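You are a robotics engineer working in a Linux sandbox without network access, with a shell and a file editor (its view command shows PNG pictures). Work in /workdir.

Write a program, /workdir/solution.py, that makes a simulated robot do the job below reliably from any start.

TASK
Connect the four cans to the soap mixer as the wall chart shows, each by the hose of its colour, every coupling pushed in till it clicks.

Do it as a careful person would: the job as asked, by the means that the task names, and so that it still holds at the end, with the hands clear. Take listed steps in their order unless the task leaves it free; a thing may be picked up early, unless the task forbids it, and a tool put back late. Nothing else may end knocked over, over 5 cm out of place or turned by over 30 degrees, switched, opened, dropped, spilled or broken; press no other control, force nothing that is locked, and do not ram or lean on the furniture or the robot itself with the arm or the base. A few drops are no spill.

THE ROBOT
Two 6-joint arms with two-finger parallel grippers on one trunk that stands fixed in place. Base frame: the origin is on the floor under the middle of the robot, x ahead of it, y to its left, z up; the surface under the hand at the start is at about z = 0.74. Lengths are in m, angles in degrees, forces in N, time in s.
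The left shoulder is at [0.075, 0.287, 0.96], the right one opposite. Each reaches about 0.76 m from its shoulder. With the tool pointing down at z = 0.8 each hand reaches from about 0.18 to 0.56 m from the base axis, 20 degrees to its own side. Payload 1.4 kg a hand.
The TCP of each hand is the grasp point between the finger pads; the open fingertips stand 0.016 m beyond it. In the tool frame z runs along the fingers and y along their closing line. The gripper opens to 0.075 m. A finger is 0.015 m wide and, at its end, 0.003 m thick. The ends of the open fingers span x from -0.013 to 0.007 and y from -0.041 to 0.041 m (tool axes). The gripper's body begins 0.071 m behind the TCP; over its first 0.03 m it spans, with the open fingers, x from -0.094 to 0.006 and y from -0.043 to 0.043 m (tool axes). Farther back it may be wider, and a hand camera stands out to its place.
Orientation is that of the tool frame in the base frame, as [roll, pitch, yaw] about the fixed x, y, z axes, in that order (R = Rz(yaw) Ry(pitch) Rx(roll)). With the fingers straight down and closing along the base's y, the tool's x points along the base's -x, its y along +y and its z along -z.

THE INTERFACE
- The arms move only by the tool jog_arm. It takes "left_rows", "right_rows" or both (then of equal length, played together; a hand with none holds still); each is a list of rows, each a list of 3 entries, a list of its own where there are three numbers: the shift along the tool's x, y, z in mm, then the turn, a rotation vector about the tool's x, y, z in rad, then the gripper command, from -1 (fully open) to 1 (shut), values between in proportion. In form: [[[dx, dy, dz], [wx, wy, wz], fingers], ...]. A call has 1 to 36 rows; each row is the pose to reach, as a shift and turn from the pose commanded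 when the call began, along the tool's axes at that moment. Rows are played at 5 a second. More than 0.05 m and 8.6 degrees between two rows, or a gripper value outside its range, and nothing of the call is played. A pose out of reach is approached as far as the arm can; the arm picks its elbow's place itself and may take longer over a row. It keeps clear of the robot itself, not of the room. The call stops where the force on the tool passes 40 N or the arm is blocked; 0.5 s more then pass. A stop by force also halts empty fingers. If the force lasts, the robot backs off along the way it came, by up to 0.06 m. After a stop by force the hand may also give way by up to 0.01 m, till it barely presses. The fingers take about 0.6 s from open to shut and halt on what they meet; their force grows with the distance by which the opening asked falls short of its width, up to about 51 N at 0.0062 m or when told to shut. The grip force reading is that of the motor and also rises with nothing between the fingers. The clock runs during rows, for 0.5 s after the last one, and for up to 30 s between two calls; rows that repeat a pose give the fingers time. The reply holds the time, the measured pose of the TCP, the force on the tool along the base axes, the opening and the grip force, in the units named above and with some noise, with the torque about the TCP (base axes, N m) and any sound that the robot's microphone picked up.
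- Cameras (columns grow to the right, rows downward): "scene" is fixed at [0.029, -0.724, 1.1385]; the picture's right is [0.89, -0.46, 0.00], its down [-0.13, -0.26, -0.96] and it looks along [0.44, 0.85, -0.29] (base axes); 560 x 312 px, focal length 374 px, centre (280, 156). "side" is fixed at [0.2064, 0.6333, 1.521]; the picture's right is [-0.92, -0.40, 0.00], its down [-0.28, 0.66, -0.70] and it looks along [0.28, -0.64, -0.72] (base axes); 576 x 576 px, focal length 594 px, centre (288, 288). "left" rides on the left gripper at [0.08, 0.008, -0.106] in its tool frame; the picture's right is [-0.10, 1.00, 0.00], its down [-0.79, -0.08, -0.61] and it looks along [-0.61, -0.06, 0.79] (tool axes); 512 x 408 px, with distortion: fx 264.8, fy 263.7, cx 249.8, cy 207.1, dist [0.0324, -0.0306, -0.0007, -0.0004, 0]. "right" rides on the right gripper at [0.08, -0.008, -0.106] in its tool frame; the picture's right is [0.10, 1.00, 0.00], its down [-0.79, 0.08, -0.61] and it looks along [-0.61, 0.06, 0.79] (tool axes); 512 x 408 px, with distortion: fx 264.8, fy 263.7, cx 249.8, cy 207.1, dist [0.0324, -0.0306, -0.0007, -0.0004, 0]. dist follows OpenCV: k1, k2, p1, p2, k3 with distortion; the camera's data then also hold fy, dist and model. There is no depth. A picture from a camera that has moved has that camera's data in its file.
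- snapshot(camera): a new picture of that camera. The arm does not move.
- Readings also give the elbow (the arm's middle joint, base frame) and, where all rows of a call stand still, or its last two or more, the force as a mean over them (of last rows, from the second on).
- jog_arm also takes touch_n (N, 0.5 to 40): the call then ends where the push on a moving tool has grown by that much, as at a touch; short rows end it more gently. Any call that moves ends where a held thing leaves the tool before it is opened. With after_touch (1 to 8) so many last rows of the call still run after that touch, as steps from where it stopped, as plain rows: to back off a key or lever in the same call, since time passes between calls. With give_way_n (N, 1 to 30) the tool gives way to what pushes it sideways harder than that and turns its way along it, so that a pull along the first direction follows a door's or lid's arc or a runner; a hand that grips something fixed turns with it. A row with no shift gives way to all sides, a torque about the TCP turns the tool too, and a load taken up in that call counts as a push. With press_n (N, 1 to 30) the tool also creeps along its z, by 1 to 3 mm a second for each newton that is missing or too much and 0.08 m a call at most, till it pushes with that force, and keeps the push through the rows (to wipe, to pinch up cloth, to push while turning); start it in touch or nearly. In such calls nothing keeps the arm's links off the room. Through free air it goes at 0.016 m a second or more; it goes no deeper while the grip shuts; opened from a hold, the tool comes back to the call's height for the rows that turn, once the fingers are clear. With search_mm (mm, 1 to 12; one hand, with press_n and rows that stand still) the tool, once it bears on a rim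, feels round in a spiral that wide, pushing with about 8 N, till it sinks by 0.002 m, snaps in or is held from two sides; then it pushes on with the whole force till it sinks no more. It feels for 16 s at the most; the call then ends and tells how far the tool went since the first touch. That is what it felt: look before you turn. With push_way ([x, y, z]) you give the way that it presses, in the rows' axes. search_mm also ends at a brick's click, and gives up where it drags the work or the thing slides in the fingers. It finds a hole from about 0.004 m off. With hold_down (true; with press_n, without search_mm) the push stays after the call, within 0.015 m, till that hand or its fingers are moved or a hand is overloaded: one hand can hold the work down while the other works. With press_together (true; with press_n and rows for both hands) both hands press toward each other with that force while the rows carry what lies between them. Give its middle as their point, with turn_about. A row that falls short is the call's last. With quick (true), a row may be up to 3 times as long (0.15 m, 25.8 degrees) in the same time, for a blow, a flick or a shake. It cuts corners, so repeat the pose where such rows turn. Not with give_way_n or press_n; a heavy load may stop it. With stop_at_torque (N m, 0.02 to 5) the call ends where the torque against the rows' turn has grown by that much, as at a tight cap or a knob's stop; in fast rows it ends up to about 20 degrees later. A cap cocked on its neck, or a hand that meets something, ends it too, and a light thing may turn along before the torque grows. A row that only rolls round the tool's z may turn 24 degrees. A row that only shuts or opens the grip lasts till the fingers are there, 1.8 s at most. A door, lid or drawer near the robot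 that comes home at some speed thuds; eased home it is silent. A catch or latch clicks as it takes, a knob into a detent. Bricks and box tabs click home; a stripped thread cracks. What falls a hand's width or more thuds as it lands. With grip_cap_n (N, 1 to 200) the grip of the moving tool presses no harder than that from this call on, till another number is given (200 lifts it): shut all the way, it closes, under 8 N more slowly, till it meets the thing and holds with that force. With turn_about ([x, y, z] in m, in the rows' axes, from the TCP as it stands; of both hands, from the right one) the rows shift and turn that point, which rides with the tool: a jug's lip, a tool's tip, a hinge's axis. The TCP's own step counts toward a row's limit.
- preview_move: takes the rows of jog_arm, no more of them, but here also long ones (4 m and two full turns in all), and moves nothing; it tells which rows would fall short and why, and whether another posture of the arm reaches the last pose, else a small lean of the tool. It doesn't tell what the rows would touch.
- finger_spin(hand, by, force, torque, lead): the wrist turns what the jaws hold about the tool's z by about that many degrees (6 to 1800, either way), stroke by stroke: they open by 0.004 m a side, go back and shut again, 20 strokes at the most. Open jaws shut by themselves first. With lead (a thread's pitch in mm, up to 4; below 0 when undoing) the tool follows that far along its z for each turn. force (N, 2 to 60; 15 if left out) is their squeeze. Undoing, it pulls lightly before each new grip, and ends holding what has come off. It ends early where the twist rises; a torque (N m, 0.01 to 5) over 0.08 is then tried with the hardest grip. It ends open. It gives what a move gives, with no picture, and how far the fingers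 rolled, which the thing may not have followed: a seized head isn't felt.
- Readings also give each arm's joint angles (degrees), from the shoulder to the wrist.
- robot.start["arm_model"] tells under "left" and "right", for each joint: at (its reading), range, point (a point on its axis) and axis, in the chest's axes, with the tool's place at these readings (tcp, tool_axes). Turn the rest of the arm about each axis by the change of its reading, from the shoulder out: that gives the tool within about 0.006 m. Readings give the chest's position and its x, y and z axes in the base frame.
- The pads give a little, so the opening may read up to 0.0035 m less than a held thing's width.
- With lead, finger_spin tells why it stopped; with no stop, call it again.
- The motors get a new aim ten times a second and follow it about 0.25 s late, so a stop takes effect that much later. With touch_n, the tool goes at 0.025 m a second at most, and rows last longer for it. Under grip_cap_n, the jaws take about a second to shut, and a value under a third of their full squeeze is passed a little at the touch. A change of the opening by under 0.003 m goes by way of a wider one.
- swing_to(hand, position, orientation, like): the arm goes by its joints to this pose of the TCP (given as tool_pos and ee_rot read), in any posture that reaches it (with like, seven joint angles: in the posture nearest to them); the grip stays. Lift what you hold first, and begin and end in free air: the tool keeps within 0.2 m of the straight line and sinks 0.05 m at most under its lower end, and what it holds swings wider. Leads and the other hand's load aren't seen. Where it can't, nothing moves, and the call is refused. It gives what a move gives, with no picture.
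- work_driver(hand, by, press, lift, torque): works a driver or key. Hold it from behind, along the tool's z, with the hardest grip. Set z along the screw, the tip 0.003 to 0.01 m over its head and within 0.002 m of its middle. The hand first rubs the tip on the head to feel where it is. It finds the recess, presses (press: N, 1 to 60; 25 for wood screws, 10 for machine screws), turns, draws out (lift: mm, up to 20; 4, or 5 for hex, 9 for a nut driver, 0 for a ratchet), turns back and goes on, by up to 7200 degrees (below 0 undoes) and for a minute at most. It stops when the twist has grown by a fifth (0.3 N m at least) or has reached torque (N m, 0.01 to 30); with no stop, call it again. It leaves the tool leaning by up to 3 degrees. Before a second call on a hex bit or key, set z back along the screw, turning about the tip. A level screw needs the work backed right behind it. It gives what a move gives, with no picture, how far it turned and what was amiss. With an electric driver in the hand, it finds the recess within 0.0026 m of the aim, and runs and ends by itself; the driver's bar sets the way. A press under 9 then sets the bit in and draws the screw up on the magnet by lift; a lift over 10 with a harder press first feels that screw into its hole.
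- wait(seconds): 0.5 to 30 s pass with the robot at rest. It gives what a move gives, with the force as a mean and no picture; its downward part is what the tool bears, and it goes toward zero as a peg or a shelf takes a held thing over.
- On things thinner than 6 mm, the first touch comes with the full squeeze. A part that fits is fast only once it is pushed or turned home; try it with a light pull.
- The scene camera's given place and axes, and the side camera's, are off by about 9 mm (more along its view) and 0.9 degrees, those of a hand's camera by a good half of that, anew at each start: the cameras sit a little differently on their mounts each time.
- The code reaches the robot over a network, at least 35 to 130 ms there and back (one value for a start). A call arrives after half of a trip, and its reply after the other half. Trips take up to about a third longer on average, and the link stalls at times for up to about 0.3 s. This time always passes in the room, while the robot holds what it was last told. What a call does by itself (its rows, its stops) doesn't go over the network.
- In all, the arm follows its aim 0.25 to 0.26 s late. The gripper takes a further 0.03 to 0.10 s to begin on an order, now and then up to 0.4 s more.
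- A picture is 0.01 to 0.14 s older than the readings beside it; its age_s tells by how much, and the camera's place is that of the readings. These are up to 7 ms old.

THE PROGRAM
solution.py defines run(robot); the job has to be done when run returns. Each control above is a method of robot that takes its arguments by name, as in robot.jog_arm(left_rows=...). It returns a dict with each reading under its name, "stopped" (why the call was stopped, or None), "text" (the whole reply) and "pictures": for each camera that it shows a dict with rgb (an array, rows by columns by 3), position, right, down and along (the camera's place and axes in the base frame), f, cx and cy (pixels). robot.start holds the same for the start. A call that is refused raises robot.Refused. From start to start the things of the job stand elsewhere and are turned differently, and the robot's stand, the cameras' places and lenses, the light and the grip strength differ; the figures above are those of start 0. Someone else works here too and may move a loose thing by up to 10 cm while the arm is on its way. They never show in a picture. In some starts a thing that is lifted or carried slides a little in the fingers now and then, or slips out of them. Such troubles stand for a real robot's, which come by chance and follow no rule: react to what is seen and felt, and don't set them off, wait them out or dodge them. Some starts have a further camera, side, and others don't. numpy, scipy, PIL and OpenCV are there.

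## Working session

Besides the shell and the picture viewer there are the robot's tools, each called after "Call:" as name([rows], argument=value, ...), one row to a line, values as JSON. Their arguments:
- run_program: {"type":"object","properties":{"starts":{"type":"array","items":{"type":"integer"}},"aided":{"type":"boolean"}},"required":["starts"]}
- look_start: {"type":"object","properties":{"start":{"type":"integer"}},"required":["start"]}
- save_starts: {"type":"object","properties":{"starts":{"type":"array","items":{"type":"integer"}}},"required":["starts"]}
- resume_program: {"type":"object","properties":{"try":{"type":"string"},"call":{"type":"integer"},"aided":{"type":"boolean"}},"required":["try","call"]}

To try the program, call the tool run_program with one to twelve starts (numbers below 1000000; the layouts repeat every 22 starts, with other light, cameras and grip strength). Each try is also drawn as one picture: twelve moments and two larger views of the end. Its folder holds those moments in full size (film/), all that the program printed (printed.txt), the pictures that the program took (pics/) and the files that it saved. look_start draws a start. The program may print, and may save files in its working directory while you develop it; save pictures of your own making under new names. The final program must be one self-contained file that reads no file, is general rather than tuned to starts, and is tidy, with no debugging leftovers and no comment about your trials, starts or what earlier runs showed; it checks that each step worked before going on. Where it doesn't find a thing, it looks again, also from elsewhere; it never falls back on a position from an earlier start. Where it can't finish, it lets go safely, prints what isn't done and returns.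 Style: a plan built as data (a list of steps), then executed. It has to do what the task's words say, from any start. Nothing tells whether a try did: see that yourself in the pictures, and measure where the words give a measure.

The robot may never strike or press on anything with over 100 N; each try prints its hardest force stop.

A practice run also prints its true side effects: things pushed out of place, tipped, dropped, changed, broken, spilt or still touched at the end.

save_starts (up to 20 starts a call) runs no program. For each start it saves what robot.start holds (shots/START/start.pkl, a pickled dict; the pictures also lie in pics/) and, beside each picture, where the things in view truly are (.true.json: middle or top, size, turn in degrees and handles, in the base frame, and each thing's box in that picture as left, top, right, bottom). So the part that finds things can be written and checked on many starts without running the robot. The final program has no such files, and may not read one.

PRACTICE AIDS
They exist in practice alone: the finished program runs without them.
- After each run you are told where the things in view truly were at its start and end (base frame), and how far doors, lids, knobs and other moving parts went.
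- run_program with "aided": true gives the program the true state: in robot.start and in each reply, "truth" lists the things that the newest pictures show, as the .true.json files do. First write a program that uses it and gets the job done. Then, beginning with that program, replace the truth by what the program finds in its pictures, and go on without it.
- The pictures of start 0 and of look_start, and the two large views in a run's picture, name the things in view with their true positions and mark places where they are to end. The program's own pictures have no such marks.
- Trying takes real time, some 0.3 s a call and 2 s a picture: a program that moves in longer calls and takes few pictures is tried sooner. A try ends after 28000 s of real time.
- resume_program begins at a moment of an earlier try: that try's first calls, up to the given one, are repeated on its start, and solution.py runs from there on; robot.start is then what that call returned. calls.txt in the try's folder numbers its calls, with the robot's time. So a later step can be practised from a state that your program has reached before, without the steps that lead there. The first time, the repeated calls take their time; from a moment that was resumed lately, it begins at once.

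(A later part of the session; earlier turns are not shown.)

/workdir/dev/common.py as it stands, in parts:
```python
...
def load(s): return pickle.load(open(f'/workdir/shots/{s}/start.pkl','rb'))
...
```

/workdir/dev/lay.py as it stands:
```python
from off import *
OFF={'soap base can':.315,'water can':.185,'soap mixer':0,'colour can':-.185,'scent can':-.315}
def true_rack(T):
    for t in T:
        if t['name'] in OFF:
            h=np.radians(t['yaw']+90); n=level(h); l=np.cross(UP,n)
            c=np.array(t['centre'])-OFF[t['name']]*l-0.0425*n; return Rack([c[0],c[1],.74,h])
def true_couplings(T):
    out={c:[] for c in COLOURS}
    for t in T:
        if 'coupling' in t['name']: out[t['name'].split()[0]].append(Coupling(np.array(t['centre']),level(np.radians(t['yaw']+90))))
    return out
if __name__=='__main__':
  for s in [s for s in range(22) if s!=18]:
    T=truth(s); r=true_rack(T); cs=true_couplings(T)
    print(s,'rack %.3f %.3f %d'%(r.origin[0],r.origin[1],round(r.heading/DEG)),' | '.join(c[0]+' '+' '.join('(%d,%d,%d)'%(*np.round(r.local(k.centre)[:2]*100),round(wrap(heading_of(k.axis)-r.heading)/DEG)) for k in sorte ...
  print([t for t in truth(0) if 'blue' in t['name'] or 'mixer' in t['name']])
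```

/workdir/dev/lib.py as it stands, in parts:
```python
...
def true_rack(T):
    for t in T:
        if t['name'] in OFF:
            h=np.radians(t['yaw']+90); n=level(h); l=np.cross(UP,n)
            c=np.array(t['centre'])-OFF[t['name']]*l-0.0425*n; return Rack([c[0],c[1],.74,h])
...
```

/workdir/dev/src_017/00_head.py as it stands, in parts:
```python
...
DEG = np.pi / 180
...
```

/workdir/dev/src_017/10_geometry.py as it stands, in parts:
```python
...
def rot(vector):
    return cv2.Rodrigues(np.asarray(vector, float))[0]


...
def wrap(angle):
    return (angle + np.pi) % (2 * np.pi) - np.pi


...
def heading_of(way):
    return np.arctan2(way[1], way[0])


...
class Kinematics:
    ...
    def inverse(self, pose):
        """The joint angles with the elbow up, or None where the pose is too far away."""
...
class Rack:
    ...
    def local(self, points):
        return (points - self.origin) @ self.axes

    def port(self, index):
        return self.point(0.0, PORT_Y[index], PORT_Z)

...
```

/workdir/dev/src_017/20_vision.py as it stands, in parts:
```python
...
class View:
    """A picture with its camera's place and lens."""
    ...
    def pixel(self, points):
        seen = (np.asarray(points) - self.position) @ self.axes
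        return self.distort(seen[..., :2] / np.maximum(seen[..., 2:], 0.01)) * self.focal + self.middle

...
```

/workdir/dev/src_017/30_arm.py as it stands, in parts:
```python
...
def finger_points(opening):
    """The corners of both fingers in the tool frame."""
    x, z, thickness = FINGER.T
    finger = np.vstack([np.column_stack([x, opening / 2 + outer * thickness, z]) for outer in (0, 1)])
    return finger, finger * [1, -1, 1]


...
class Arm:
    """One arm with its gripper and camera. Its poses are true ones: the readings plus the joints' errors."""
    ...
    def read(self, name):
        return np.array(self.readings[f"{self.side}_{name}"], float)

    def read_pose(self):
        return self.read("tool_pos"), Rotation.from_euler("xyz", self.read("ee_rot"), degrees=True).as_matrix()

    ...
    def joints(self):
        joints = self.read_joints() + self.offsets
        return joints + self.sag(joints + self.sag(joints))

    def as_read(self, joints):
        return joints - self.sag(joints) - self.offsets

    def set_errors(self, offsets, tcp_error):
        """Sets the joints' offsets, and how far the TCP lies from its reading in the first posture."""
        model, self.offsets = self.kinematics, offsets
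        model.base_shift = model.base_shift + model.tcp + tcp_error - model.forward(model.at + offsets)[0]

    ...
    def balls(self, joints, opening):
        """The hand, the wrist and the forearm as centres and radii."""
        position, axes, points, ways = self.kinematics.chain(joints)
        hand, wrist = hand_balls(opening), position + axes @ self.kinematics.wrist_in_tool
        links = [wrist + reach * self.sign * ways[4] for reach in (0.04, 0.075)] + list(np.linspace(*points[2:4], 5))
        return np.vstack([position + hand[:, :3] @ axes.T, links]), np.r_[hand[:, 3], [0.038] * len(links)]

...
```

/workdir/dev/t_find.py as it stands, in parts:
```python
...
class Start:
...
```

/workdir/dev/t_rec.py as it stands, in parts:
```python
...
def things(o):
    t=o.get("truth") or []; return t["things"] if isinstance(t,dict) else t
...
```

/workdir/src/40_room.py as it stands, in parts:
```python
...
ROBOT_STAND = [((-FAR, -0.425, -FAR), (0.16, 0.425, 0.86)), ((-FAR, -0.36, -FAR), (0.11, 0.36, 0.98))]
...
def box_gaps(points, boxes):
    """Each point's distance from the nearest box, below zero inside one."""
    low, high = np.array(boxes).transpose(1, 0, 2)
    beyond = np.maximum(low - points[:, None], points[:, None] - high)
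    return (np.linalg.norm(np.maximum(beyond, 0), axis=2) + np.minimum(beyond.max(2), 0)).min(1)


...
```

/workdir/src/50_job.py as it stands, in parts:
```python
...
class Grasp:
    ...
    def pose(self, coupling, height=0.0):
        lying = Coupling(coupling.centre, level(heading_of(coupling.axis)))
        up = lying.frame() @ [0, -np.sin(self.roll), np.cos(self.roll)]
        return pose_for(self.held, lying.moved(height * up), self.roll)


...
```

```bash
cd /workdir/dev; cat t_find.py | head -30; cat > t_8c.py <<'E'
from t_find import *
import re
for run,s,rng in ((18,8,range(160,180)),(18,30,range(163,182))):
    d='/workdir/runs/%03d_start%d/'%(run,s)
    log=pickle.load(open(d+'log.pkl','rb'))
    print([l for l in open(d+'notes.txt') if 'mounted' in l or 'in hand' in l][:5])
    rack=true_rack(things(log[0][2]))
    print('true rack',rack.origin,rack.heading/DEG)
    off=[np.array([float(x) for x in re.search(r'\[(.*?)\]',l)[1].split()])*DEG for l in open(d+'notes.txt') if 'mounted' in l]
    st=log[0][2]; now=dict(st); a=Arm(Start(st),now,'right'); a.set_errors(off[0],np.zeros(3))
    for i,(n,kw,o) in enumerate(log):
        now.update(o)
        if i in rng or (s==8 and i in(352,353)):
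            C=[t for t in things(now) if t['name']=='green coupling']
            t=min(C,key=lambda t:np.linalg.norm(t['centre']-rack.port(7))) if C else None
            p,ax=a.pose(); j=a.joints()
            c,r=a.balls(j,float(a.read('gripper_width'))); B=[((-9,-.42,-9),(.16,.42,.86))]
            g=box_gaps(c,B)-r; g2=box_gaps(a.balls(a.as_read(j),float(a.read('gripper_width')))[0]-a.kinematics.base_shift,B)-r
            print(i,n,'hand yaw %.1f'%(wrap(heading_of(ax[:,1])-np.pi/2-rack.heading)/DEG),'coupling',t and ((t['yaw']+90-rack.heading/DEG+90)%180-90),t and np.round((rack.local(np.array(t['centre']))-[0,-.315,.055])*1000),'gap true %.1f (%d) read %.1f (%d)'%(g.min()*1000,g.argmin(),g2.min()*1000,g2.argmin()),c[g.argmin()])
E
python3 t_8c.py
```

```text
from lay import *
import sys
class Start:
    def __init__(s,st): s.start=st
    def snapshot(s,camera): return {'pictures':s.start['pictures']}
def draw(v,cs,im=None,k=1,col=(255,0,255)):
    im=up(np.uint8(v.rgb),k) if im is None else im
    for c in cs:
        for part in (BODY,TAPER,NIPPLE): cv2.polylines(im,[np.int32(((outline_in(v,c,part)[0]+.5)*k-.5)*16)],True,col,1,cv2.LINE_AA,4)
    return im
def crop(v,c,cs=None,k=5,h=32):
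    im=draw(v,[c] if cs is None else cs,k=k); p=np.int32(np.clip(v.pixel(c.centre),0,[511,407]))*k; im=cv2.copyMakeBorder(im,h*k,h*k,h*k,h*k,0)
    return im[p[1]:p[1]+2*h*k,p[0]:p[0]+2*h*k][::-1,::-1].copy()
if __name__=='__main__':
    E=[]; bad=[]; n=0; t=time.time()
    for s in range(40):
        st=load(s); T=truth(s); rack=true_rack(T); cs=true_couplings(T)
        if rack is None: continue
        for h in ('left','right'):
            a=Arm(Start(st),dict(st),h); v=a.look()
            for col in COLOURS:
                F=find_couplings(v,col,lambda p:-.4<rack.local(p)[0]<0 and abs(rack.local(p)[1])<.5)
                for f in F:
                    g,q=fit_coupling([v],col,f,[.005,.005,.002,.2,.05])
                    c=min(cs[col],key=lambda c:np.linalg.norm(c.centre-f.centre)); d=np.linalg.norm(c.centre-f.centre); dh=wrap(heading_of(g.axis)-heading_of(c.axis))/DEG
                    if d>.05 or abs(dh)>12: bad.append(label(crop(v,g),'F%d %s %.2f %.2f %d'%(s,col[0],f.score,q,dh)))
                    else: E.append((f.score,q,dh,list(COLOURS).index(col)))
                for c in cs[col]:
                    px=v.pixel(c.centre)
                    if 40<px[0]<470 and 30<px[1]<150 and not any(np.linalg.norm(c.centre-f.centre)<.05 for f in F): bad.append(label(crop(v,c,[]),'M%d %s'%(s,col[0])))
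['mounted True [ 0.018 -0.306  0.115 -0.213  1.134  1.468] [ 0.524 -0.319  0.739] -45.46011078529164\n', 'mounted True [-0.015 -0.196  0.083  2.716 -0.265  0.663] [ 0.523 -0.319  0.739] -45.25125842130011\n', '     in hand err [-0.6 -1.1 -1.9] dh -1.1 pitch 0.2/1 tip change [-0.02   0.8   -0.198]\n', '     in hand err [ 0.5 -0.9 -1.5] dh 0.0 pitch -0.2/1 tip change [-0.023  0.8   -1.083]\n', '     in hand err [ 1.1 -1.3  0.1] dh 0.6 pitch 0.9/0 tip change [-0.008  0.8   -1.535]\n']Traceback (most recent call last):
  File "/workdir/dev/t_8c.py", line 7, in <module>
    rack=true_rack(things(log[0][2]))
                   ^^^^^^
NameError: name 'things' is not defined
```

```bash
cd /workdir; cat src/20_vision.py src/22_couplings.py src/24_chart.py; cat build.py
```

```text
# ---------------------------------------------------------------- pictures

class View:
    """A picture with its camera's place and lens."""

    def __init__(self, picture):
        self.rgb = np.ascontiguousarray(picture["rgb"], np.float32)
        self.position = np.array(picture["position"], float)
        self.axes = Rotation.from_matrix(np.array([picture[k] for k in ("right", "down", "along")]).T).as_matrix()
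        self.focal = np.array([picture["f"], picture.get("fy", picture["f"])], float)
        self.middle = np.array([picture["cx"], picture["cy"]], float)
        self.dist = np.array(picture.get("dist", np.zeros(5)), float)
        self.hidden = np.zeros(self.rgb.shape[:2], np.uint8)
        self.smooth = cv2.GaussianBlur(self.rgb, (0, 0), 0.7)
        hue, saturation, value = cv2.split(cv2.cvtColor(self.smooth, cv2.COLOR_RGB2HSV))
        self.masks = {}
        for colour, (own_hue, spread, palest, darkest) in COLOURS.items():
            vivid = (saturation > palest) & (value > darkest * np.median(value))
            vivid &= abs(wrap((hue - own_hue) * DEG)) < spread * DEG
            self.masks[colour] = cv2.morphologyEx(np.uint8(vivid), cv2.MORPH_CLOSE, np.ones((5, 5)))
        grey = self.rgb.min(2)
        self.metal = np.clip(4 * (grey / (cv2.medianBlur(np.uint8(grey), 31) + 5.0) - 1.1), 0, 1) * (saturation < 0.35)

    @functools.lru_cache(8)
    def other_hoses(self, colour):
        others = np.any([mask for name, mask in self.masks.items() if name != colour], 0)
        return cv2.dilate(np.uint8(others), np.ones((3, 3)))

    def distort(self, flat):
        x, y = flat[..., 0], flat[..., 1]
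        k1, k2, p1, p2, k3 = self.dist
        r2 = np.minimum(x * x + y * y, 2.0)
        gain = 1 + r2 * (k1 + r2 * (k2 + r2 * k3)) + np.clip(2 * (p1 * y + p2 * x), -0.1, 0.1)
        return np.stack([x * gain + p2 * r2, y * gain + p1 * r2], -1)

    def pixel(self, points):
        seen = (np.asarray(points) - self.position) @ self.axes
        return self.distort(seen[..., :2] / np.maximum(seen[..., 2:], 0.01)) * self.focal + self.middle

    def on_plane(self, pixels, point, normal):
        """Where the rays through these pixels meet a plane."""
        flat = goal = (np.asarray(pixels, float) - self.middle) / self.focal
        for _ in range(4):
            flat = flat + goal - self.distort(flat)
        rays = flat @ self.axes[:, :2].T + self.axes[:, 2]
        return self.position + rays * (((point - self.position) @ normal) / (rays @ normal))[..., None]

    def scale(self, point):
        """Pixels per metre at that point."""
        return self.focal[0] / np.maximum((point - self.position) @ self.axes[:, 2], 0.01)

    def at(self, image, pixels, outside=0.0):
        pixels = np.asarray(pixels, np.float32)
        return cv2.remap(np.asarray(image, np.float32), pixels[..., 0], pixels[..., 1], cv2.INTER_LINEAR,
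                         borderValue=outside)

    def sample(self, image, points, outside=0.0):
        return self.at(image, self.pixel(points), outside)

    def shows(self, points):
        """Which of these points are in the picture and not behind the camera's own gripper."""
        return self.sample(self.hidden, np.reshape(points, (1, -1, 3)), 1.0)[0] < 0.5


def best_match(scores):
    """The highest score and its (column, row), between the pixels."""
    row, column = np.unravel_index(scores.argmax(), scores.shape)
    place = np.array([column, row], float)
    for k, line in enumerate((scores[row, max(column - 1, 0):column + 2], scores[max(row - 1, 0):row + 2, column])):
        if len(line) == 3:
            place[k] += 0.5 * (line[2] - line[0]) / (2 * line[1] - line[0] - line[2] + 1e-9)
    return scores[row, column], place


def guess_rack(views):
    """Roughly the rack's place and each can's colour, by a vote of the coloured caps and labels in all views."""
    step = 0.01
    x, y = np.meshgrid(np.arange(-0.3, 1.2, step), np.arange(-1.1, 1.1, step))
    votes = {}
    for colour, (depth, height) in itertools.product(COLOURS, ((0.0, 0.11), (0.042, 0.16))):
        points = np.dstack([x, y, np.full_like(x, BENCH_Z + height)])
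        seen = [v.sample(cv2.morphologyEx(v.masks[colour], cv2.MORPH_OPEN, np.ones((3, 3))), points)
                for v in views]
        votes[colour, depth] = sum(np.minimum(cv2.GaussianBlur(s, (0, 0), 2.0), 0.6) ** 0.7 for s in seen)
    within_reach = (np.hypot(x, y) > 0.3) & (np.hypot(x, y) < 0.8)
    best = (-1.0, None, None)
    for heading in np.arange(-90, 91, 3) * DEG:
        support = {}
        for port, ((colour, depth), vote) in itertools.product(CAN_PORTS, votes.items()):
            shift = rot([0, 0, heading]) @ [depth, PORT_Y[port] + depth / 2, 0] / step
            moved = cv2.warpAffine(vote, np.array([[1, 0, -shift[0]], [0, 1, -shift[1]]]), x.shape[::-1])
            support[port, colour] = support.get((port, colour), 0) + moved
        support = {key: np.sqrt(vote) for key, vote in support.items()}
        facing = within_reach & (x * np.cos(heading) + y * np.sin(heading) > 0.3)
        for order in itertools.permutations(COLOURS):
            total = sum(support[key] for key in zip(CAN_PORTS, order)) * facing
            k = total.argmax()
            if total.flat[k] > best[0]:
                best = (total.flat[k], [x.flat[k], y.flat[k], BENCH_Z, heading], dict(zip(CAN_PORTS, order)))
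    return best[1:]


def find_port(view, rack, index, reach, colour=None):
    """The pixel of a free port's middle within reach of where it is expected, or None."""
    step, half, port = 0.0007, 22, rack.port(index)
    span = np.arange(-half - int(reach / step), half + int(reach / step) + 1) * step
    points = rack.point(0.0, PORT_Y[index] + span[None, :], PORT_Z + span[:, None])
    if not view.shows(points[::half, ::half]).any() or unit(port - view.position) @ rack.inward < 0.35:
        return None
    pixels = view.pixel(points)
    face, tint = view.at(view.rgb, pixels).min(2), view.at(view.masks[colour], pixels) if colour else None
    matches = []
    for size in np.exp(np.arange(-int(reach / 0.022), int(reach / 0.022) + 1) * 0.06):
        radius = np.hypot(*np.mgrid[-half:half + 1, -half:half + 1]) * step / size
        pattern = np.select([radius < 0.0042, radius < 0.0075, radius < 0.013], [0.2, 0.9, 0.2 if colour else 0.7], 1.0)
        pattern = cv2.GaussianBlur(np.float32(pattern), (0, 0), 0.9 / view.scale(port) / step)
        scores = cv2.matchTemplate(face, pattern, cv2.TM_CCOEFF_NORMED)
        if colour:
            band = np.float32(abs(radius - 0.0103) < 0.0015)
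            scores *= cv2.matchTemplate(tint, band / band.sum(), cv2.TM_CCORR) > 0.2
        matches.append(best_match(scores))
    score, place = max(matches, key=lambda match: match[0])
    aside, above = span[half] + place * step
    if score < 0.8 or max(abs(aside), abs(above)) > reach - 2 * step:
        return None
    return view.pixel(rack.point(0.0, PORT_Y[index] + aside, PORT_Z + above))


def find_fingertip(brightness, guess):
    """The pixel at the end of a dark finger before a bright background, or None."""
    zoom, left, top = 8, int(guess[0]) - 35, int(guess[1]) - 35
    patch = cv2.resize(brightness[top:top + 80, left:left + 70], None, fx=zoom, fy=zoom)
    dark = np.uint8(patch < (np.percentile(patch, 3) + np.percentile(patch, 75)) / 2)
    count, labels, stats, _ = cv2.connectedComponentsWithStats(dark)
    if count < 2:
        return None
    rows, columns = np.nonzero(labels == 1 + stats[1:, cv2.CC_STAT_AREA].argmax())
    end = columns[rows < rows.min() + 1.5 * zoom]
    if rows.min() == 0 or rows.max() < len(patch) - 1 or not 2.5 * zoom < np.ptp(end) < 10 * zoom:
        return None
    return np.array([left + (end.mean() + 0.5) / zoom - 0.5, top + rows.min() / zoom - 0.5])


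def outline_in(view, coupling, part):
    """The outline of a part of a coupling as pixels and as the points on it that they show."""
    points = coupling.surface(part)
    pixels = view.pixel(points)
    corners = cv2.convexHull(np.float32(pixels), returnPoints=False)[:, 0]
    return pixels[corners], points[corners]


def match_coupling(view, colour, point):
    """The level coupling near that point that fits the picture best, after its score (1 at best)."""
    scale, middle = view.scale(point), np.round(view.pixel(point))
    half, reach = int(0.05 * scale), int(0.014 * scale) + 1
    span = np.arange(-half - reach, half + reach + 1)
    pixels = middle + np.dstack(np.meshgrid(span, span))
    own = view.at(view.masks[colour], pixels)
    covered = view.at(view.hidden | view.other_hoses(colour), pixels, 1.0)
    metal = view.at(view.metal, pixels)
    brush = cv2.getStructuringElement(cv2.MORPH_ELLIPSE, (2 * int(0.004 * scale) + 3,) * 2)
    matches = []
    for heading in np.arange(0, 360, 10) * DEG:
        parts = np.zeros((4, 2 * half + 1, 2 * half + 1), np.float32)
        for canvas, part in zip(parts, (BODY, TAPER, HOSE_END, NIPPLE)):
            corners = outline_in(view, Coupling(point, level(heading)), part)[0] - middle + half
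            cv2.fillConvexPoly(canvas, np.int32(corners * 16), 1.0, shift=4)
        inside, solid = parts[:3].max(0), parts[:2].max(0)
        around, nipple = cv2.dilate(parts[[0, 1, 3]].max(0), brush) * (1 - inside), parts[3] * (1 - solid)
        scores = cv2.matchTemplate(np.maximum(own, 0.5 * covered), inside / inside.sum(), cv2.TM_CCORR)
        scores -= 1.5 * cv2.matchTemplate(np.maximum(own, 0.15 * covered), around / around.sum(), cv2.TM_CCORR)
        scores += 0.3 * cv2.matchTemplate(metal, nipple / max(nipple.sum(), parts[3].sum() / 2), cv2.TM_CCORR)
        matches.append((*best_match(scores), heading))
    score, place, heading = max(matches, key=lambda match: match[0])
    return score / 1.3, Coupling(view.on_plane(view.pixel(point) + place - reach, point, UP), level(heading))


def find_couplings(view, colour, possible):
    """The couplings of that colour near the bench, at places that are possible, the likeliest first."""
    mask = view.masks[colour]
    bridged = cv2.morphologyEx(mask, cv2.MORPH_CLOSE, np.ones((13, 13))) & view.other_hoses(colour)
    thickness = cv2.distanceTransform(cv2.morphologyEx(mask | bridged, cv2.MORPH_CLOSE, np.ones((3, 3))), cv2.DIST_L2, 5)
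    rows, columns = np.nonzero((thickness > 2) & (thickness >= cv2.dilate(thickness, np.ones((7, 7)))))
    points = view.on_plane(np.column_stack([columns, rows]), (BENCH_Z + RADIUS) * UP, UP)
    radii = thickness[rows, columns] / view.scale(points)
    tried, found = [], []
    for k in np.argsort(abs(radii - RADIUS)):
        if 0.0052 < radii[k] < 0.016 and possible(points[k]) and len(tried) < 8:
            if all(np.linalg.norm(points[k] - point) > 0.015 for point in tried):
                tried.append(points[k])
                found.append(match_coupling(view, colour, points[k]))
    couplings = []
    for score, coupling in sorted(found, key=lambda match: -match[0]):
        apart = all(np.linalg.norm(coupling.centre - other.centre) > 0.03 for other in couplings)
        if score > 0.46 and apart and possible(coupling.centre):
            couplings.append(coupling)
    return couplings


def visible_outline(view, coupling):
    """Points spread over the visible outline of a coupling's coloured part, and their normals in the picture."""
    outlines = [outline_in(view, coupling, part) for part in (BODY, TAPER, HOSE_END)]
    points, normals = [], []
    for k, (pixels, corners) in enumerate(outlines[:2]):
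        others = [np.float32(other) for j, (other, _) in enumerate(outlines) if j != k]
        sides = np.roll(pixels, -1, 0) - pixels
        lengths = np.linalg.norm(sides, axis=1)
        ends = np.cumsum(lengths)
        for run in np.arange(0, ends[-1], 0.0015 * view.scale(coupling.centre)):
            n = np.searchsorted(ends, run)
            share = 1 - (ends[n] - run) / lengths[n]
            if all(cv2.pointPolygonTest(other, tuple(pixels[n] + share * sides[n]), True) < -1 for other in others):
                points.append(corners[n] + share * (corners[(n + 1) % len(corners)] - corners[n]))
                normals.append([sides[n, 1], -sides[n, 0]] / lengths[n])
    return np.array(points), np.array(normals)


def tint_of(colour):
    """The direction in which that colour departs from grey."""
    pure = cv2.cvtColor(np.float32([[[COLOURS[colour][0], 1, 1]]]), cv2.COLOR_HSV2RGB)[0, 0]
    return unit(pure - pure.mean())


def edge_strengths(view, colour, pixels, normals):
    """From 0 to 1, how clearly a thing of that colour ends at these pixels, looking along the normals."""
    within, inside, outside = (np.log(view.at(view.smooth, pixels + side * normals) + 20) for side in (-2.5, -1, 1))
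    strength = np.maximum((inside - outside) @ tint_of(colour) + 0.2 * np.linalg.norm(inside - outside, axis=-1), 0)
    strength *= np.clip(within @ tint_of(colour) / 0.2, 0, 1) * (1 - view.at(view.hidden, pixels, 1.0))
    return strength / (strength + 0.15)


def sharpen_edges(view, pixels, normals):
    """Moves edge pixels along their normals to where the colour changes fastest."""
    offsets = np.arange(-1.5, 2.1, 0.25)
    colours = view.at(view.smooth, pixels[:, None] + offsets[:, None] * normals[:, None])
    change = np.linalg.norm(colours[:, 4:] - colours[:, :-4], axis=2) ** 8.0 + 1e-9
    return pixels + (change @ offsets[2:-2] / change.sum(1) - EDGE_BLOOM)[:, None] * normals


def align_coupling(view, colour, coupling, reach):
    """The shift across the view, within reach, that lays a coupling's outline best on the picture's edges."""
    points, normals = visible_outline(view, coupling)
    span = np.arange(-12, 13) / 12 * reach * view.scale(coupling.centre)
    shifts = np.dstack(np.meshgrid(span, span)).reshape(-1, 1, 2)
    best = shifts[edge_strengths(view, colour, view.pixel(points) + shifts, normals).mean(1).argmax(), 0]
    return view.on_plane(view.pixel(coupling.centre) + best, coupling.centre,
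                         coupling.centre - view.position) - coupling.centre


def fit_coupling(view, colour, guess, spread, reach, up=UP):
    """Fits a coupling's outline to a view. Returns the coupling and the share of its outline that is borne out.

    spread tells how far it may differ from the guess: along, across, up, in heading and in pitch.
    """
    frame, spread = guess.frame(up), np.array(spread)

    def unpack(scaled):
        values = scaled * spread
        return guess.moved(frame @ values[:3]).turned(values[4], values[3], up)

    def misses(scaled):
        moved = unpack(scaled)
        return ((view.pixel(moved.centre + local @ moved.frame().T) - edges) * normals).sum(1)

    scaled = np.r_[align_coupling(view, colour, guess, reach) @ frame, 0, 0] / spread
    for width in (4, 3, 3, 2, 2, 2):
        coupling = unpack(scaled)
        points, normals = visible_outline(view, coupling)
        local, offsets = (points - coupling.centre) @ coupling.frame(), np.linspace(-width, width, 33)
        lines = view.pixel(points)[:, None] + offsets[:, None] * normals[:, None]
        strengths = edge_strengths(view, colour, lines, normals[:, None])
        best, strength = strengths.argmax(1), strengths.max(1)
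        edges = sharpen_edges(view, lines[np.arange(len(lines)), best], normals)
        clear = (abs(offsets[best]) < width) & (strength > 0.2)
        scaled = solve(lambda values: 2 * strength * clear * misses(values), scaled, 2, 0.35 * width)
    return unpack(scaled), np.mean(clear & (abs(misses(scaled)) < 1))



def fit_held(view, colour, held, pose):
    """How a coupling sits in the fingers, seen from behind before a plain face, or None where it is far askew.

    Its rear shows as a dark disc, and its front as a pale crescent over that, which tells the pitch.
    """
    frame = pose[1] @ held.frame(-UP)

    def rim(centre, radius, half_angle):
        angles = np.linspace(-half_angle, half_angle, 40) * DEG
        pixels = view.pixel(centre + radius * np.dstack([np.sin(angles), np.cos(angles)]) @ frame[:, 1:].T)
        spokes = pixels - view.pixel(centre)
        return pixels, spokes / np.linalg.norm(spokes, axis=2, keepdims=True)

    def disc_score(centre):
        return edge_strengths(view, colour, *rim(centre, 0.0086, 180)).mean()

    def front_contrast(axis):
        pixels, normals = rim(rear + (0.013 - REAR) * axis, 0.0093, 40)
        return np.linalg.norm((view.at(view.rgb, pixels + normals / 2) - view.at(view.rgb, pixels - normals / 2)).mean(1))

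    shifts = np.array(list(itertools.product([0], np.arange(-1.2, 1.3, 0.4), np.arange(-8, 8.1, 0.2)))) / 1000
    rear = max(held.carried_to(pose).along(REAR) + shifts @ frame.T, key=disc_score)
    sight = unit(rear - view.position) @ frame
    axes = [frame @ [np.cos(pitch), 0, np.sin(pitch)] for pitch in np.arctan2(sight[2], sight[0]) + np.arange(5, 42, 0.5) * DEG]
    contrasts = [front_contrast(axis) for axis in axes]
    peaks = [k for k in range(1, len(axes) - 1) if contrasts[k] > max(contrasts[k - 1], contrasts[k + 1], 8)]
    note("      disc %.2f" % disc_score(rear), [(5 + k / 2, round(contrasts[k])) for k in peaks])  # dev
    if disc_score(rear) < 0.34:
        return None
    axis = axes[peaks[-1]] if peaks else frame[:, 0]
    return Coupling(rear - REAR * axis, axis).seen_from(pose)


def follow_hose(view, colour, coupling):
    """Pieces of the hose behind a coupling, each as a coupling that is taken in the same way."""
    rows, columns = np.nonzero(view.masks[colour])
    points = view.on_plane(np.column_stack([columns, rows]), (BENCH_Z + 0.004) * UP, UP) + 0.003 * UP
    piece, pieces = Coupling(coupling.along(-0.03), coupling.axis), []
    for _ in range(14):
        near = points[np.linalg.norm((points - piece.along(-0.015))[:, :2], axis=1) < 0.011]
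        if len(near) < 8:
            piece = Coupling(piece.along(-0.015), piece.axis)
        else:
            piece = Coupling(near.mean(0), level(heading_of(piece.along(0.01) - near.mean(0))))
            pieces.append(piece)
    return pieces


def hoses_across(view, colour, coupling):
    """The pixels round a held coupling that show another hose, as thick as if it lay on the coupling."""
    scale, around = view.scale(coupling.centre), np.zeros_like(view.hidden)
    cv2.circle(around, tuple(np.int32(view.pixel(coupling.centre))), int(0.022 * scale), 1, -1)
    brush = cv2.getStructuringElement(cv2.MORPH_ELLIPSE, (int(0.0052 * scale),) * 2)
    return cv2.morphologyEx(view.other_hoses(colour), cv2.MORPH_OPEN, brush) & around

def upright(rack, x, y, z, width, height, step):
    """The points of an upright picture round (x, y, z) in the rack's frame, as seen from the front."""
    aside, above = (np.arange(size / 2, -size / 2, -step) for size in (width, height))
    return rack.point(x, y + aside[None, :], z + above[:, None])


def port_letters(views, rack):
    """The letter over each of the mixer's ports as a grey picture, from the nearest view that shows it."""
    letters = {}
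    for port in MIXER_PORTS:
        points = upright(rack, 0.0, PORT_Y[port], 0.0855, 0.016, 0.028, 0.0008)
        around = upright(rack, 0.0, PORT_Y[port], 0.0855, 0.035, 0.045, 0.004)
        for view in sorted(views, key=lambda v: v.scale(rack.port(port))):
            if view.shows(around).all() and unit(rack.port(port) - view.position) @ rack.inward > 0.55:
                letters[port] = view.sample(view.smooth, points).mean(2)
    return letters


def chart_scores(view, rack, letters):
    """How much the letter that each colour's arrow points at looks like each port's letter."""
    wall = upright(rack, WALL_X, 0.0, 0.26, 0.6, 0.3, 0.001)
    grey, scores = view.sample(view.rgb, wall).mean(2), {}
    for colour in COLOURS:
        mask = cv2.morphologyEx(np.uint8(view.sample(view.masks[colour], wall) > 0.5), cv2.MORPH_CLOSE, np.ones((1, 151)))
        count, labels, stats, _ = cv2.connectedComponentsWithStats(mask)
        for label in (k for k in range(1, count) if stats[k, cv2.CC_STAT_WIDTH] > 250):
            rows, columns = np.nonzero(labels == label)
            tip, row = columns.max(), int(rows[columns > columns.max() - 10].mean())
            box = cv2.getRectSubPix(grey, (50, 44), (tip + 39.0, row))
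            for port, letter in letters.items():
                sizes = (cv2.resize(letter, None, fx=size, fy=size) for size in (0.94, 1.0, 1.06))
                scores[colour, port] = max(cv2.matchTemplate(box, one, cv2.TM_CCOEFF_NORMED).max() for one in sizes)
    return scores


def chart_ports(views, rack):
    """The mixer's port for each colour as the wall chart shows, or None where the views leave a doubt."""
    letters = port_letters(views, rack)
    readings = [chart_scores(view, rack, letters) for view in views]
    scores = np.array([[max(reading.get((colour, port), 0) for reading in readings) for port in MIXER_PORTS]
                       for colour in COLOURS])
    note("chart", np.int32(scores * 100).tolist())  # dev
    second, best = sorted(itertools.permutations(range(4)), key=lambda order: scores[range(4), order].sum())[-2:]
    if scores[range(4), best].min() < 0.7 or scores[range(4), best].sum() < scores[range(4), second].sum() + 0.04:
        return None
    return {colour: MIXER_PORTS[k] for colour, k in zip(COLOURS, best)}

import glob,sys,re
text='\n'.join(open(f).read().strip('\n')+'\n\n' for f in sorted(glob.glob('/workdir/src/[0-8]*.py'))).rstrip('\n')+'\n'
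if 'final' in sys.argv: text=''.join(l for l in text.splitlines(True) if not l.rstrip().endswith('# dev'))
else: text+=open('/workdir/dev/lib.py').read()
compile(text,'solution.py','exec'); open('/workdir/solution.py','w').write(text); print(len(text.splitlines()),'lines')
```

```bash
cd /workdir/dev; cat lay.py | head -40; sed -i 's/^import re$/import re\ndef things(o):\n    t=o.get("truth") or []; return t["things"] if isinstance(t,dict) else t/; s/rack=true_rack(things(log\[0\]\[2\]))/rack=true_rack(truth(s))/' t_8c.py; python3 t_8c.py
```

```text
from off import *
OFF={'soap base can':.315,'water can':.185,'soap mixer':0,'colour can':-.185,'scent can':-.315}
def true_rack(T):
    for t in T:
        if t['name'] in OFF:
            h=np.radians(t['yaw']+90); n=level(h); l=np.cross(UP,n)
            c=np.array(t['centre'])-OFF[t['name']]*l-0.0425*n; return Rack([c[0],c[1],.74,h])
def true_couplings(T):
    out={c:[] for c in COLOURS}
    for t in T:
        if 'coupling' in t['name']: out[t['name'].split()[0]].append(Coupling(np.array(t['centre']),level(np.radians(t['yaw']+90))))
    return out
if __name__=='__main__':
  for s in [s for s in range(22) if s!=18]:
    T=truth(s); r=true_rack(T); cs=true_couplings(T)
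    print(s,'rack %.3f %.3f %d'%(r.origin[0],r.origin[1],round(r.heading/DEG)),' | '.join(c[0]+' '+' '.join('(%d,%d,%d)'%(*np.round(r.local(k.centre)[:2]*100),round(wrap(heading_of(k.axis)-r.heading)/DEG)) for k in sorted(v,key=lambda k:-r.local(k.centre)[1])) for c,v in cs.items()))
  print([t for t in truth(0) if 'blue' in t['name'] or 'mixer' in t['name']])
['mounted True [ 0.018 -0.306  0.115 -0.213  1.134  1.468] [ 0.524 -0.319  0.739] -45.46011078529164\n', 'mounted True [-0.015 -0.196  0.083  2.716 -0.265  0.663] [ 0.523 -0.319  0.739] -45.25125842130011\n', '     in hand err [-0.6 -1.1 -1.9] dh -1.1 pitch 0.2/1 tip change [-0.02   0.8   -0.198]\n', '     in hand err [ 0.5 -0.9 -1.5] dh 0.0 pitch -0.2/1 tip change [-0.023  0.8   -1.083]\n', '     in hand err [ 1.1 -1.3  0.1] dh 0.6 pitch 0.9/0 tip change [-0.008  0.8   -1.535]\n']
true rack [ 0.5228 -0.3181  0.74  ] -45.0
160 jog_arm hand yaw -12.9 coupling -13.0 [-88.  54.  31.] gap true 7.5 (62) read 5.6 (62) [ 0.1865 -0.3143  0.8533]
161 snapshot hand yaw -12.9 coupling -13.0 [-88.  54.  31.] gap true 7.5 (62) read 5.6 (62) [ 0.1865 -0.3143  0.8533]
162 jog_arm hand yaw -13.0 coupling -13.0 [-72.  38.  -1.] gap true 6.5 (62) read 4.9 (62) [ 0.1855 -0.3373  0.8202]
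163 jog_arm hand yaw -12.6 coupling -13.0 [-71.  39.  -4.] gap true 6.9 (62) read 5.3 (62) [ 0.1859 -0.3365  0.8175]
164 snapshot hand yaw -12.6 coupling -13.0 [-71.  39.  -4.] gap true 6.9 (62) read 5.3 (62) [ 0.1859 -0.3365  0.8175]
165 jog_arm hand yaw -19.0 coupling -19.0 [-63.  10.  -1.] gap true 7.3 (62) read 5.5 (62) [ 0.1863 -0.3544  0.8178]
166 jog_arm hand yaw -11.8 coupling -12.0 [-35.   6.  -2.] gap true 7.5 (62) read 6.1 (62) [ 0.1865 -0.388   0.8172]
167 jog_arm hand yaw -11.6 coupling -11.0 [-26.   8.   4.] gap true 13.7 (62) read 12.4 (62) [ 0.1927 -0.3939  0.8194]
168 jog_arm hand yaw -11.6 coupling -12.0 [-23.   6.   0.] gap true 15.7 (62) read 14.4 (62) [ 0.1947 -0.3974  0.8195]
169 jog_arm hand yaw -11.6 coupling -12.0 [-21.   6.   0.] gap true 17.1 (62) read 15.8 (62) [ 0.1961 -0.3981  0.8203]
170 jog_arm hand yaw -11.4 coupling -11.0 [-20.   5.   0.] gap true 17.2 (62) read 15.9 (62) [ 0.1962 -0.4003  0.821 ]
171 jog_arm hand yaw -11.3 coupling -11.0 [-18.   6.   0.] gap true 19.6 (62) read 18.3 (62) [ 0.1986 -0.4019  0.8225]
172 jog_arm hand yaw -11.4 coupling -11.0 [-18.   5.   0.] gap true 21.0 (62) read 19.6 (62) [ 0.2    -0.403   0.8233]
173 jog_arm hand yaw -11.3 coupling -11.0 [-18.   5.   0.] gap true 21.4 (62) read 20.1 (62) [ 0.2004 -0.4038  0.824 ]
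174 jog_arm hand yaw -11.2 coupling -11.0 [-18.   5.   0.] gap true 21.9 (62) read 20.5 (62) [ 0.2009 -0.4045  0.8246]
175 jog_arm hand yaw -11.2 coupling -11.0 [-16.   5.   0.] gap true 23.1 (62) read 21.8 (62) [ 0.2021 -0.4052  0.8261]
176 jog_arm hand yaw -11.2 coupling -11.0 [-16.   5.   0.] gap true 23.5 (62) read 22.2 (62) [ 0.2025 -0.4056  0.8259]
177 jog_arm hand yaw -11.1 coupling -11.0 [-16.   5.   0.] gap true 18.0 (62) read 16.7 (62) [ 0.197  -0.4032  0.8201]
178 jog_arm hand yaw -11.9 coupling -12.0 [-20.   8.   1.] gap true 22.9 (62) read 21.5 (62) [ 0.2019 -0.394   0.8223]
179 jog_arm hand yaw -10.1 coupling -10.0 [-21.   6.   0.] gap true 12.0 (62) read 10.6 (62) [ 0.191  -0.4031  0.8231]
352 jog_arm hand yaw 119.8 coupling -44.0 [-35. -57. -46.] gap true 18.0 (50) read 18.7 (50) [ 0.1732 -0.3993  0.8723]
353 jog_arm hand yaw 96.4 coupling -44.0 [-35. -57. -46.] gap true 20.5 (18) read 22.5 (13) [ 0.1433 -0.4355  0.8735]
['mounted True [ 0.005 -0.228  0.197 -0.352  1.253  1.506] [ 0.522 -0.319  0.739] -45.491072098459924\n', 'mounted True [ 0.025 -0.146  0.077  2.581 -0.261  0.99 ] [ 0.522 -0.319  0.738] -45.276306985709326\n', '     in hand err [ 0.  -1.7 -1.8] dh -1.4 pitch 0.5/2 tip change [-0.018  0.8   -0.744]\n', '     in hand err [-1.  -2.3 -0.3] dh -0.3 pitch 0.5/1 tip change [-0.014  0.8   -1.204]\n', '     in hand err [ 1.3 -2.2  1.8] dh -0.8 pitch 1.7/1 tip change [-0.     0.4   -0.626]\n']
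true rack [ 0.5228 -0.3181  0.74  ] -45.0
163 jog_arm hand yaw -12.4 coupling -12.0 [-87.  59.  33.] gap true 7.7 (62) read 7.1 (62) [ 0.1867 -0.3117  0.8538]
164 snapshot hand yaw -12.4 coupling -12.0 [-87.  59.  33.] gap true 7.7 (62) read 7.1 (62) [ 0.1867 -0.3117  0.8538]
165 jog_arm hand yaw -12.5 coupling -12.0 [-72.  41.  -2.] gap true 5.3 (62) read 5.0 (62) [ 0.1843 -0.3353  0.8195]
166 jog_arm hand yaw -12.0 coupling -11.0 [-73.  42.  -2.] gap true 5.7 (62) read 5.5 (62) [ 0.1847 -0.3334  0.8203]
167 snapshot hand yaw -12.0 coupling -11.0 [-73.  42.  -2.] gap true 5.7 (62) read 5.5 (62) [ 0.1847 -0.3334  0.8203]
168 jog_arm hand yaw -19.6 coupling -19.0 [-63.  10.  -1.] gap true 6.5 (62) read 6.1 (62) [ 0.1855 -0.3528  0.8199]
169 jog_arm hand yaw -11.9 coupling -11.0 [-34.   7.  -1.] gap true 6.5 (62) read 6.5 (62) [ 0.1855 -0.3874  0.8189]
170 jog_arm hand yaw -11.8 coupling -11.0 [-26.   8.   4.] gap true 11.7 (62) read 11.8 (62) [ 0.1907 -0.393   0.8198]
171 jog_arm hand yaw -11.9 coupling -11.0 [-23.   6.  -1.] gap true 15.1 (62) read 15.2 (62) [ 0.1941 -0.3954  0.8192]
172 jog_arm hand yaw -11.9 coupling -11.0 [-21.   6.  -1.] gap true 16.8 (62) read 16.9 (62) [ 0.1958 -0.3974  0.8194]
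173 jog_arm hand yaw -11.9 coupling -11.0 [-18.   6.   0.] gap true 18.1 (62) read 18.2 (62) [ 0.1971 -0.3997  0.8206]
174 jog_arm hand yaw -11.8 coupling -11.0 [-18.   6.   0.] gap true 18.8 (62) read 18.8 (62) [ 0.1978 -0.4009  0.823 ]
175 jog_arm hand yaw -11.8 coupling -11.0 [-18.   6.   0.] gap true 20.0 (62) read 20.0 (62) [ 0.199  -0.4017  0.823 ]
176 jog_arm hand yaw -11.6 coupling -11.0 [-18.   5.   0.] gap true 20.0 (62) read 20.1 (62) [ 0.199  -0.4027  0.8239]
177 jog_arm hand yaw -11.6 coupling -11.0 [-17.   6.   0.] gap true 21.2 (62) read 21.3 (62) [ 0.2002 -0.4035  0.8243]
178 jog_arm hand yaw -11.5 coupling -11.0 [-16.   5.   0.] gap true 21.5 (62) read 21.6 (62) [ 0.2005 -0.404   0.825 ]
179 jog_arm hand yaw -11.3 coupling -11.0 [-16.   5.   0.] gap true 21.8 (62) read 21.9 (62) [ 0.2008 -0.4052  0.8259]
180 jog_arm hand yaw -11.5 coupling -11.0 [-16.   5.  -1.] gap true 18.3 (62) read 18.3 (62) [ 0.1973 -0.4013  0.8209]
181 jog_arm hand yaw -12.4 coupling -12.0 [-20.   8.   0.] gap true 22.0 (62) read 22.0 (62) [ 0.201  -0.3933  0.8219]
```

```bash
cd /workdir/dev; cat > t_8d.py <<'E'
from t_find import *
d='/workdir/runs/018_start8/'
log=pickle.load(open(d+'log.pkl','rb'))
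st=log[0][2]; now=dict(st); a=Arm(Start(st),now,'right')
for i in range(353): now.update(log[i][2])
p0,R0=a.read_pose(); B=[((-9,-.42,-9),(.16,.42,.86))]
for k,r in enumerate(log[353][1]['right_rows']):
    p=(p0+R0@np.array(r[0])/1000,R0@rot(r[1])); j=a.kinematics.inverse(p); c,rr=a.balls(j,.075); g=box_gaps(c,B)-rr; g2=box_gaps(c,ROBOT_STAND[1:])-rr
    print(k+1,p[0],np.round(j/DEG),'%.1f (%d)'%(g.min()*1000,g.argmin()),c[g.argmin()],'%.1f (%d)'%(g2.min()*1000,g2.argmin()),c[g2.argmin()])
print(log[353][2]['text'])
E
python3 t_8d.py
```

```text
1 [ 0.1979 -0.4716  0.8178] [ -30.   -3.  152.   27.  103. -101.] 8.6 (13) [ 0.1686 -0.4141  0.8308] 66.8 (15) [ 0.1756 -0.3728  0.8391]
2 [ 0.1952 -0.4734  0.821 ] [-31.  -3. 151.  28. 103. -96.] 11.5 (13) [ 0.1715 -0.4132  0.8334] 72.9 (14) [ 0.1762 -0.3906  0.8412]
3 [ 0.1925 -0.4747  0.8242] [-32.  -3. 150.  29. 103. -91.] 14.6 (13) [ 0.1746 -0.4125  0.8361] 77.6 (14) [ 0.1814 -0.3905  0.8441]
4 [ 0.1899 -0.4757  0.8273] [-32.  -3. 149.  31. 102. -86.] 16.4 (12) [ 0.168  -0.4344  0.8229] 78.0 (19) [ 0.1416 -0.4313  0.8886]
5 [ 0.1875 -0.4764  0.8305] [-33.  -3. 148.  32. 102. -81.] 16.4 (12) [ 0.1698 -0.4331  0.8257] 74.8 (19) [ 0.1425 -0.4274  0.8908]
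6 [ 0.1852 -0.4768  0.8338] [-34.  -3. 146.  33. 102. -76.] 16.9 (12) [ 0.172  -0.4319  0.8286] 72.0 (19) [ 0.1441 -0.4235  0.8932]
7 [ 0.1831 -0.4769  0.837 ] [-35.  -3. 145.  34. 101. -71.] 18.2 (12) [ 0.1746 -0.4309  0.8316] 69.8 (19) [ 0.1463 -0.4196  0.8956]
8 [ 0.1813 -0.4767  0.8403] [-36.  -3. 144.  36. 101. -66.] 19.8 (17) [ 0.1537 -0.4398  0.8473] 68.4 (19) [ 0.1492 -0.416   0.8982]
9 [ 0.1797 -0.4763  0.8436] [-37.  -3. 143.  37. 101. -61.] 16.8 (17) [ 0.1558 -0.4368  0.8502] 67.8 (19) [ 0.1527 -0.4127  0.901 ]
10 [ 0.1783 -0.4757  0.847 ] [-38.  -3. 142.  38. 100. -56.] 14.1 (17) [ 0.1584 -0.4341  0.8531] 68.2 (19) [ 0.1568 -0.4096  0.9039]
11 [ 0.1773 -0.475   0.8505] [-39.  -3. 141.  39. 100. -52.] 11.6 (17) [ 0.1615 -0.4315  0.8563] 69.6 (19) [ 0.1614 -0.407   0.907 ]
12 [ 0.1765 -0.4741  0.854 ] [-40.  -3. 139.  40.  99. -47.] 10.6 (17) [ 0.165  -0.4293  0.8595] 72.1 (19) [ 0.1665 -0.4048  0.9102]
13 [ 0.1761 -0.4732  0.8576] [-41.  -3. 138.  42.  99. -42.] 12.1 (17) [ 0.169  -0.4275  0.8629] 68.9 (61) [ 0.096  -0.4479  0.9751]
14 [ 0.176  -0.4722  0.8613] [-42.  -3. 137.  43.  99. -37.] 16.1 (17) [ 0.1734 -0.426   0.8665] 60.0 (61) [ 0.0968 -0.439   0.9774]
15 [ 0.1761 -0.4713  0.8651] [-43.  -3. 136.  44.  98. -32.] 20.5 (10) [ 0.1758 -0.433   0.8433] 51.1 (61) [ 0.0988 -0.4301  0.9799]
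16 [ 0.1766 -0.4704  0.8689] [-44.  -3. 135.  45.  98. -27.] 23.9 (10) [ 0.1805 -0.4323  0.8471] 42.6 (61) [ 0.1019 -0.4216  0.9825]
17 [ 0.1774 -0.4695  0.8729] [-45.  -4. 134.  47.  98. -22.] 28.2 (10) [ 0.1855 -0.432   0.8512] 34.7 (61) [ 0.1062 -0.4134  0.9853]
18 [ 0.1785 -0.4688  0.877 ] [-45.  -4. 132.  48.  97. -17.] 32.8 (0) [ 0.1892 -0.435   0.8558] 27.6 (61) [ 0.1115 -0.4058  0.9883]
19 [ 0.1798 -0.4683  0.8811] [-46.  -4. 131.  49.  97. -12.] 37.6 (0) [ 0.1942 -0.4357  0.8602] 22.2 (61) [ 0.1178 -0.3988  0.9915]
20 [ 0.1814 -0.4679  0.8854] [-47.  -4. 130.  50.  97.  -7.] 43.0 (0) [ 0.1993 -0.4369  0.8647] 19.8 (61) [ 0.1251 -0.3925  0.9949]
21 [ 0.1832 -0.4678  0.8898] [-48.  -4. 129.  52.  96.  -3.] 49.1 (0) [ 0.2044 -0.4387  0.8694] 21.1 (61) [ 0.1331 -0.3871  0.9985]
22 [ 0.1852 -0.4679  0.8943] [-49.  -4. 128.  53.  96.   2.] 55.7 (0) [ 0.2095 -0.4411  0.8742] 25.8 (62) [ 0.1295 -0.3924  1.004 ]
23 [ 0.1874 -0.4683  0.8989] [-50.  -4. 127.  54.  95.   7.] 62.6 (0) [ 0.2145 -0.4441  0.8792] 29.2 (62) [ 0.138  -0.3876  1.008 ]
24 [ 0.1897 -0.469   0.9036] [-51.  -4. 125.  55.  95.  12.] 68.1 (20) [ 0.1525 -0.4811  0.89  ] 35.6 (62) [ 0.1472 -0.3837  1.0121]
25 [ 0.192  -0.47    0.9084] [-52.  -4. 124.  56.  95.  17.] 67.6 (20) [ 0.154  -0.4783  0.8943] 44.0 (62) [ 0.1569 -0.381   1.0166]
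26 [ 0.1944 -0.4713  0.9134] [-53.  -4. 123.  58.  94.  22.] 67.9 (20) [ 0.1559 -0.4758  0.8987] 54.0 (62) [ 0.167  -0.3793  1.0212]
t: 491.8
left_tool_pos: [0.2647, 0.476, 1.0336]
left_ee_rot: [177.3, 26.8, 178.1]
left_wrist_force: [-0.8, -1.2, -2.6]
left_ft_torque: [0.01, 0.0, 0.0]
left_gripper_width: 0.075
left_grip_force: 0.0
left_joint angles: [-45.1, -11.9, 0.0, 103.7, 67.2, 72.7, -43.1]
left_elbow: [0.0357, 0.276, 1.2178]
right_tool_pos: [0.1938, -0.4805, 0.8298]
right_ee_rot: [-174.0, -12.3, -128.5]
right_wrist_force: [2.3, -1.0, -0.2]
right_ft_torque: [0.05, -0.01, 0.0]
right_gripper_width: 0.075
right_grip_force: 0.1
right_joint angles: [-32.7, -3.0, 0.0, 148.5, 29.7, 102.8, -85.4]
right_elbow: [0.0648, -0.303, 1.224]
right joints allow a turn about the tool's z of: [210.0, 0.0]
chest position: [-0.0001, 0.0, 0.9602]
chest axes: [[1.0, 0.0, 0.0], [0.0, 1.0, 0.0], [0.0, 0.0, 1.0]]
stops so far: 1
stopped in row 6 (right hand): the arm was blocked (arm near the robot's body); the commanded pose is now the measured one
```

```bash
cd /workdir/dev; cat >> t_8d.py <<'E'
now.update(log[353][2]); p,R=a.read_pose()
print(R)
for q in ([.16,-.42,.86],[.16,-.42,.84],[.16,-.42,.82],[.14,-.42,.86],[.12,-.42,.86],[.16,-.40,.86],[.16,-.38,.86]): print(q,np.round((q-p)@R*1000))
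print(np.round((np.array([.16,-.42,.86])-p0)@R0*1000))
E
python3 t_8d.py | tail -12; python3 - <<'E'
import sys; sys.path.insert(0,'/workdir/dev')
from t_find import *
st=load(0); a=Arm(Start(st),dict(st),'right')
log=pickle.load(open('/workdir/runs/018_start8/log.pkl','rb')); st=log[0][2]; a=Arm(Start(st),dict(st),'right')
v=View(log[203][2]['pictures']['right']); v.position,v.axes=a.mount
im=up(np.uint8(np.clip(v.rgb*1.8,0,255)),2)
for f in finger_points(.075):
    for k,p in enumerate(v.pixel(f)): cv2.circle(im,tuple(np.int32(p*2)),3,(255,0,255),-1)
for p in v.pixel(np.array([[-.094,s*y,-.066] for s in(-1,1) for y in(.0605,.07,.08,.09)])): cv2.circle(im,tuple(np.int32(p*2)),3,(0,255,255),-1)
cv2.imwrite('/workdir/view/a.png',im[::-1,::-1,::-1])
E
```

```text
stopped in row 6 (right hand): the arm was blocked (arm near the robot's body); the commanded pose is now the measured one
[[-0.6082 -0.7922 -0.0501]
 [-0.7646  0.6017 -0.2309]
 [ 0.213  -0.1021 -0.9717]]
[0.16, -0.42, 0.86] [-19.  60. -42.]
[0.16, -0.42, 0.84] [-24.  62. -22.]
[0.16, -0.42, 0.82] [-28.  64.  -3.]
[0.14, -0.42, 0.86] [ -7.  76. -41.]
[0.12, -0.42, 0.86] [  5.  92. -40.]
[0.16, -0.4, 0.86] [-35.  72. -46.]
[0.16, -0.38, 0.86] [-50.  84. -51.]
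[-26.  51. -53.]
```

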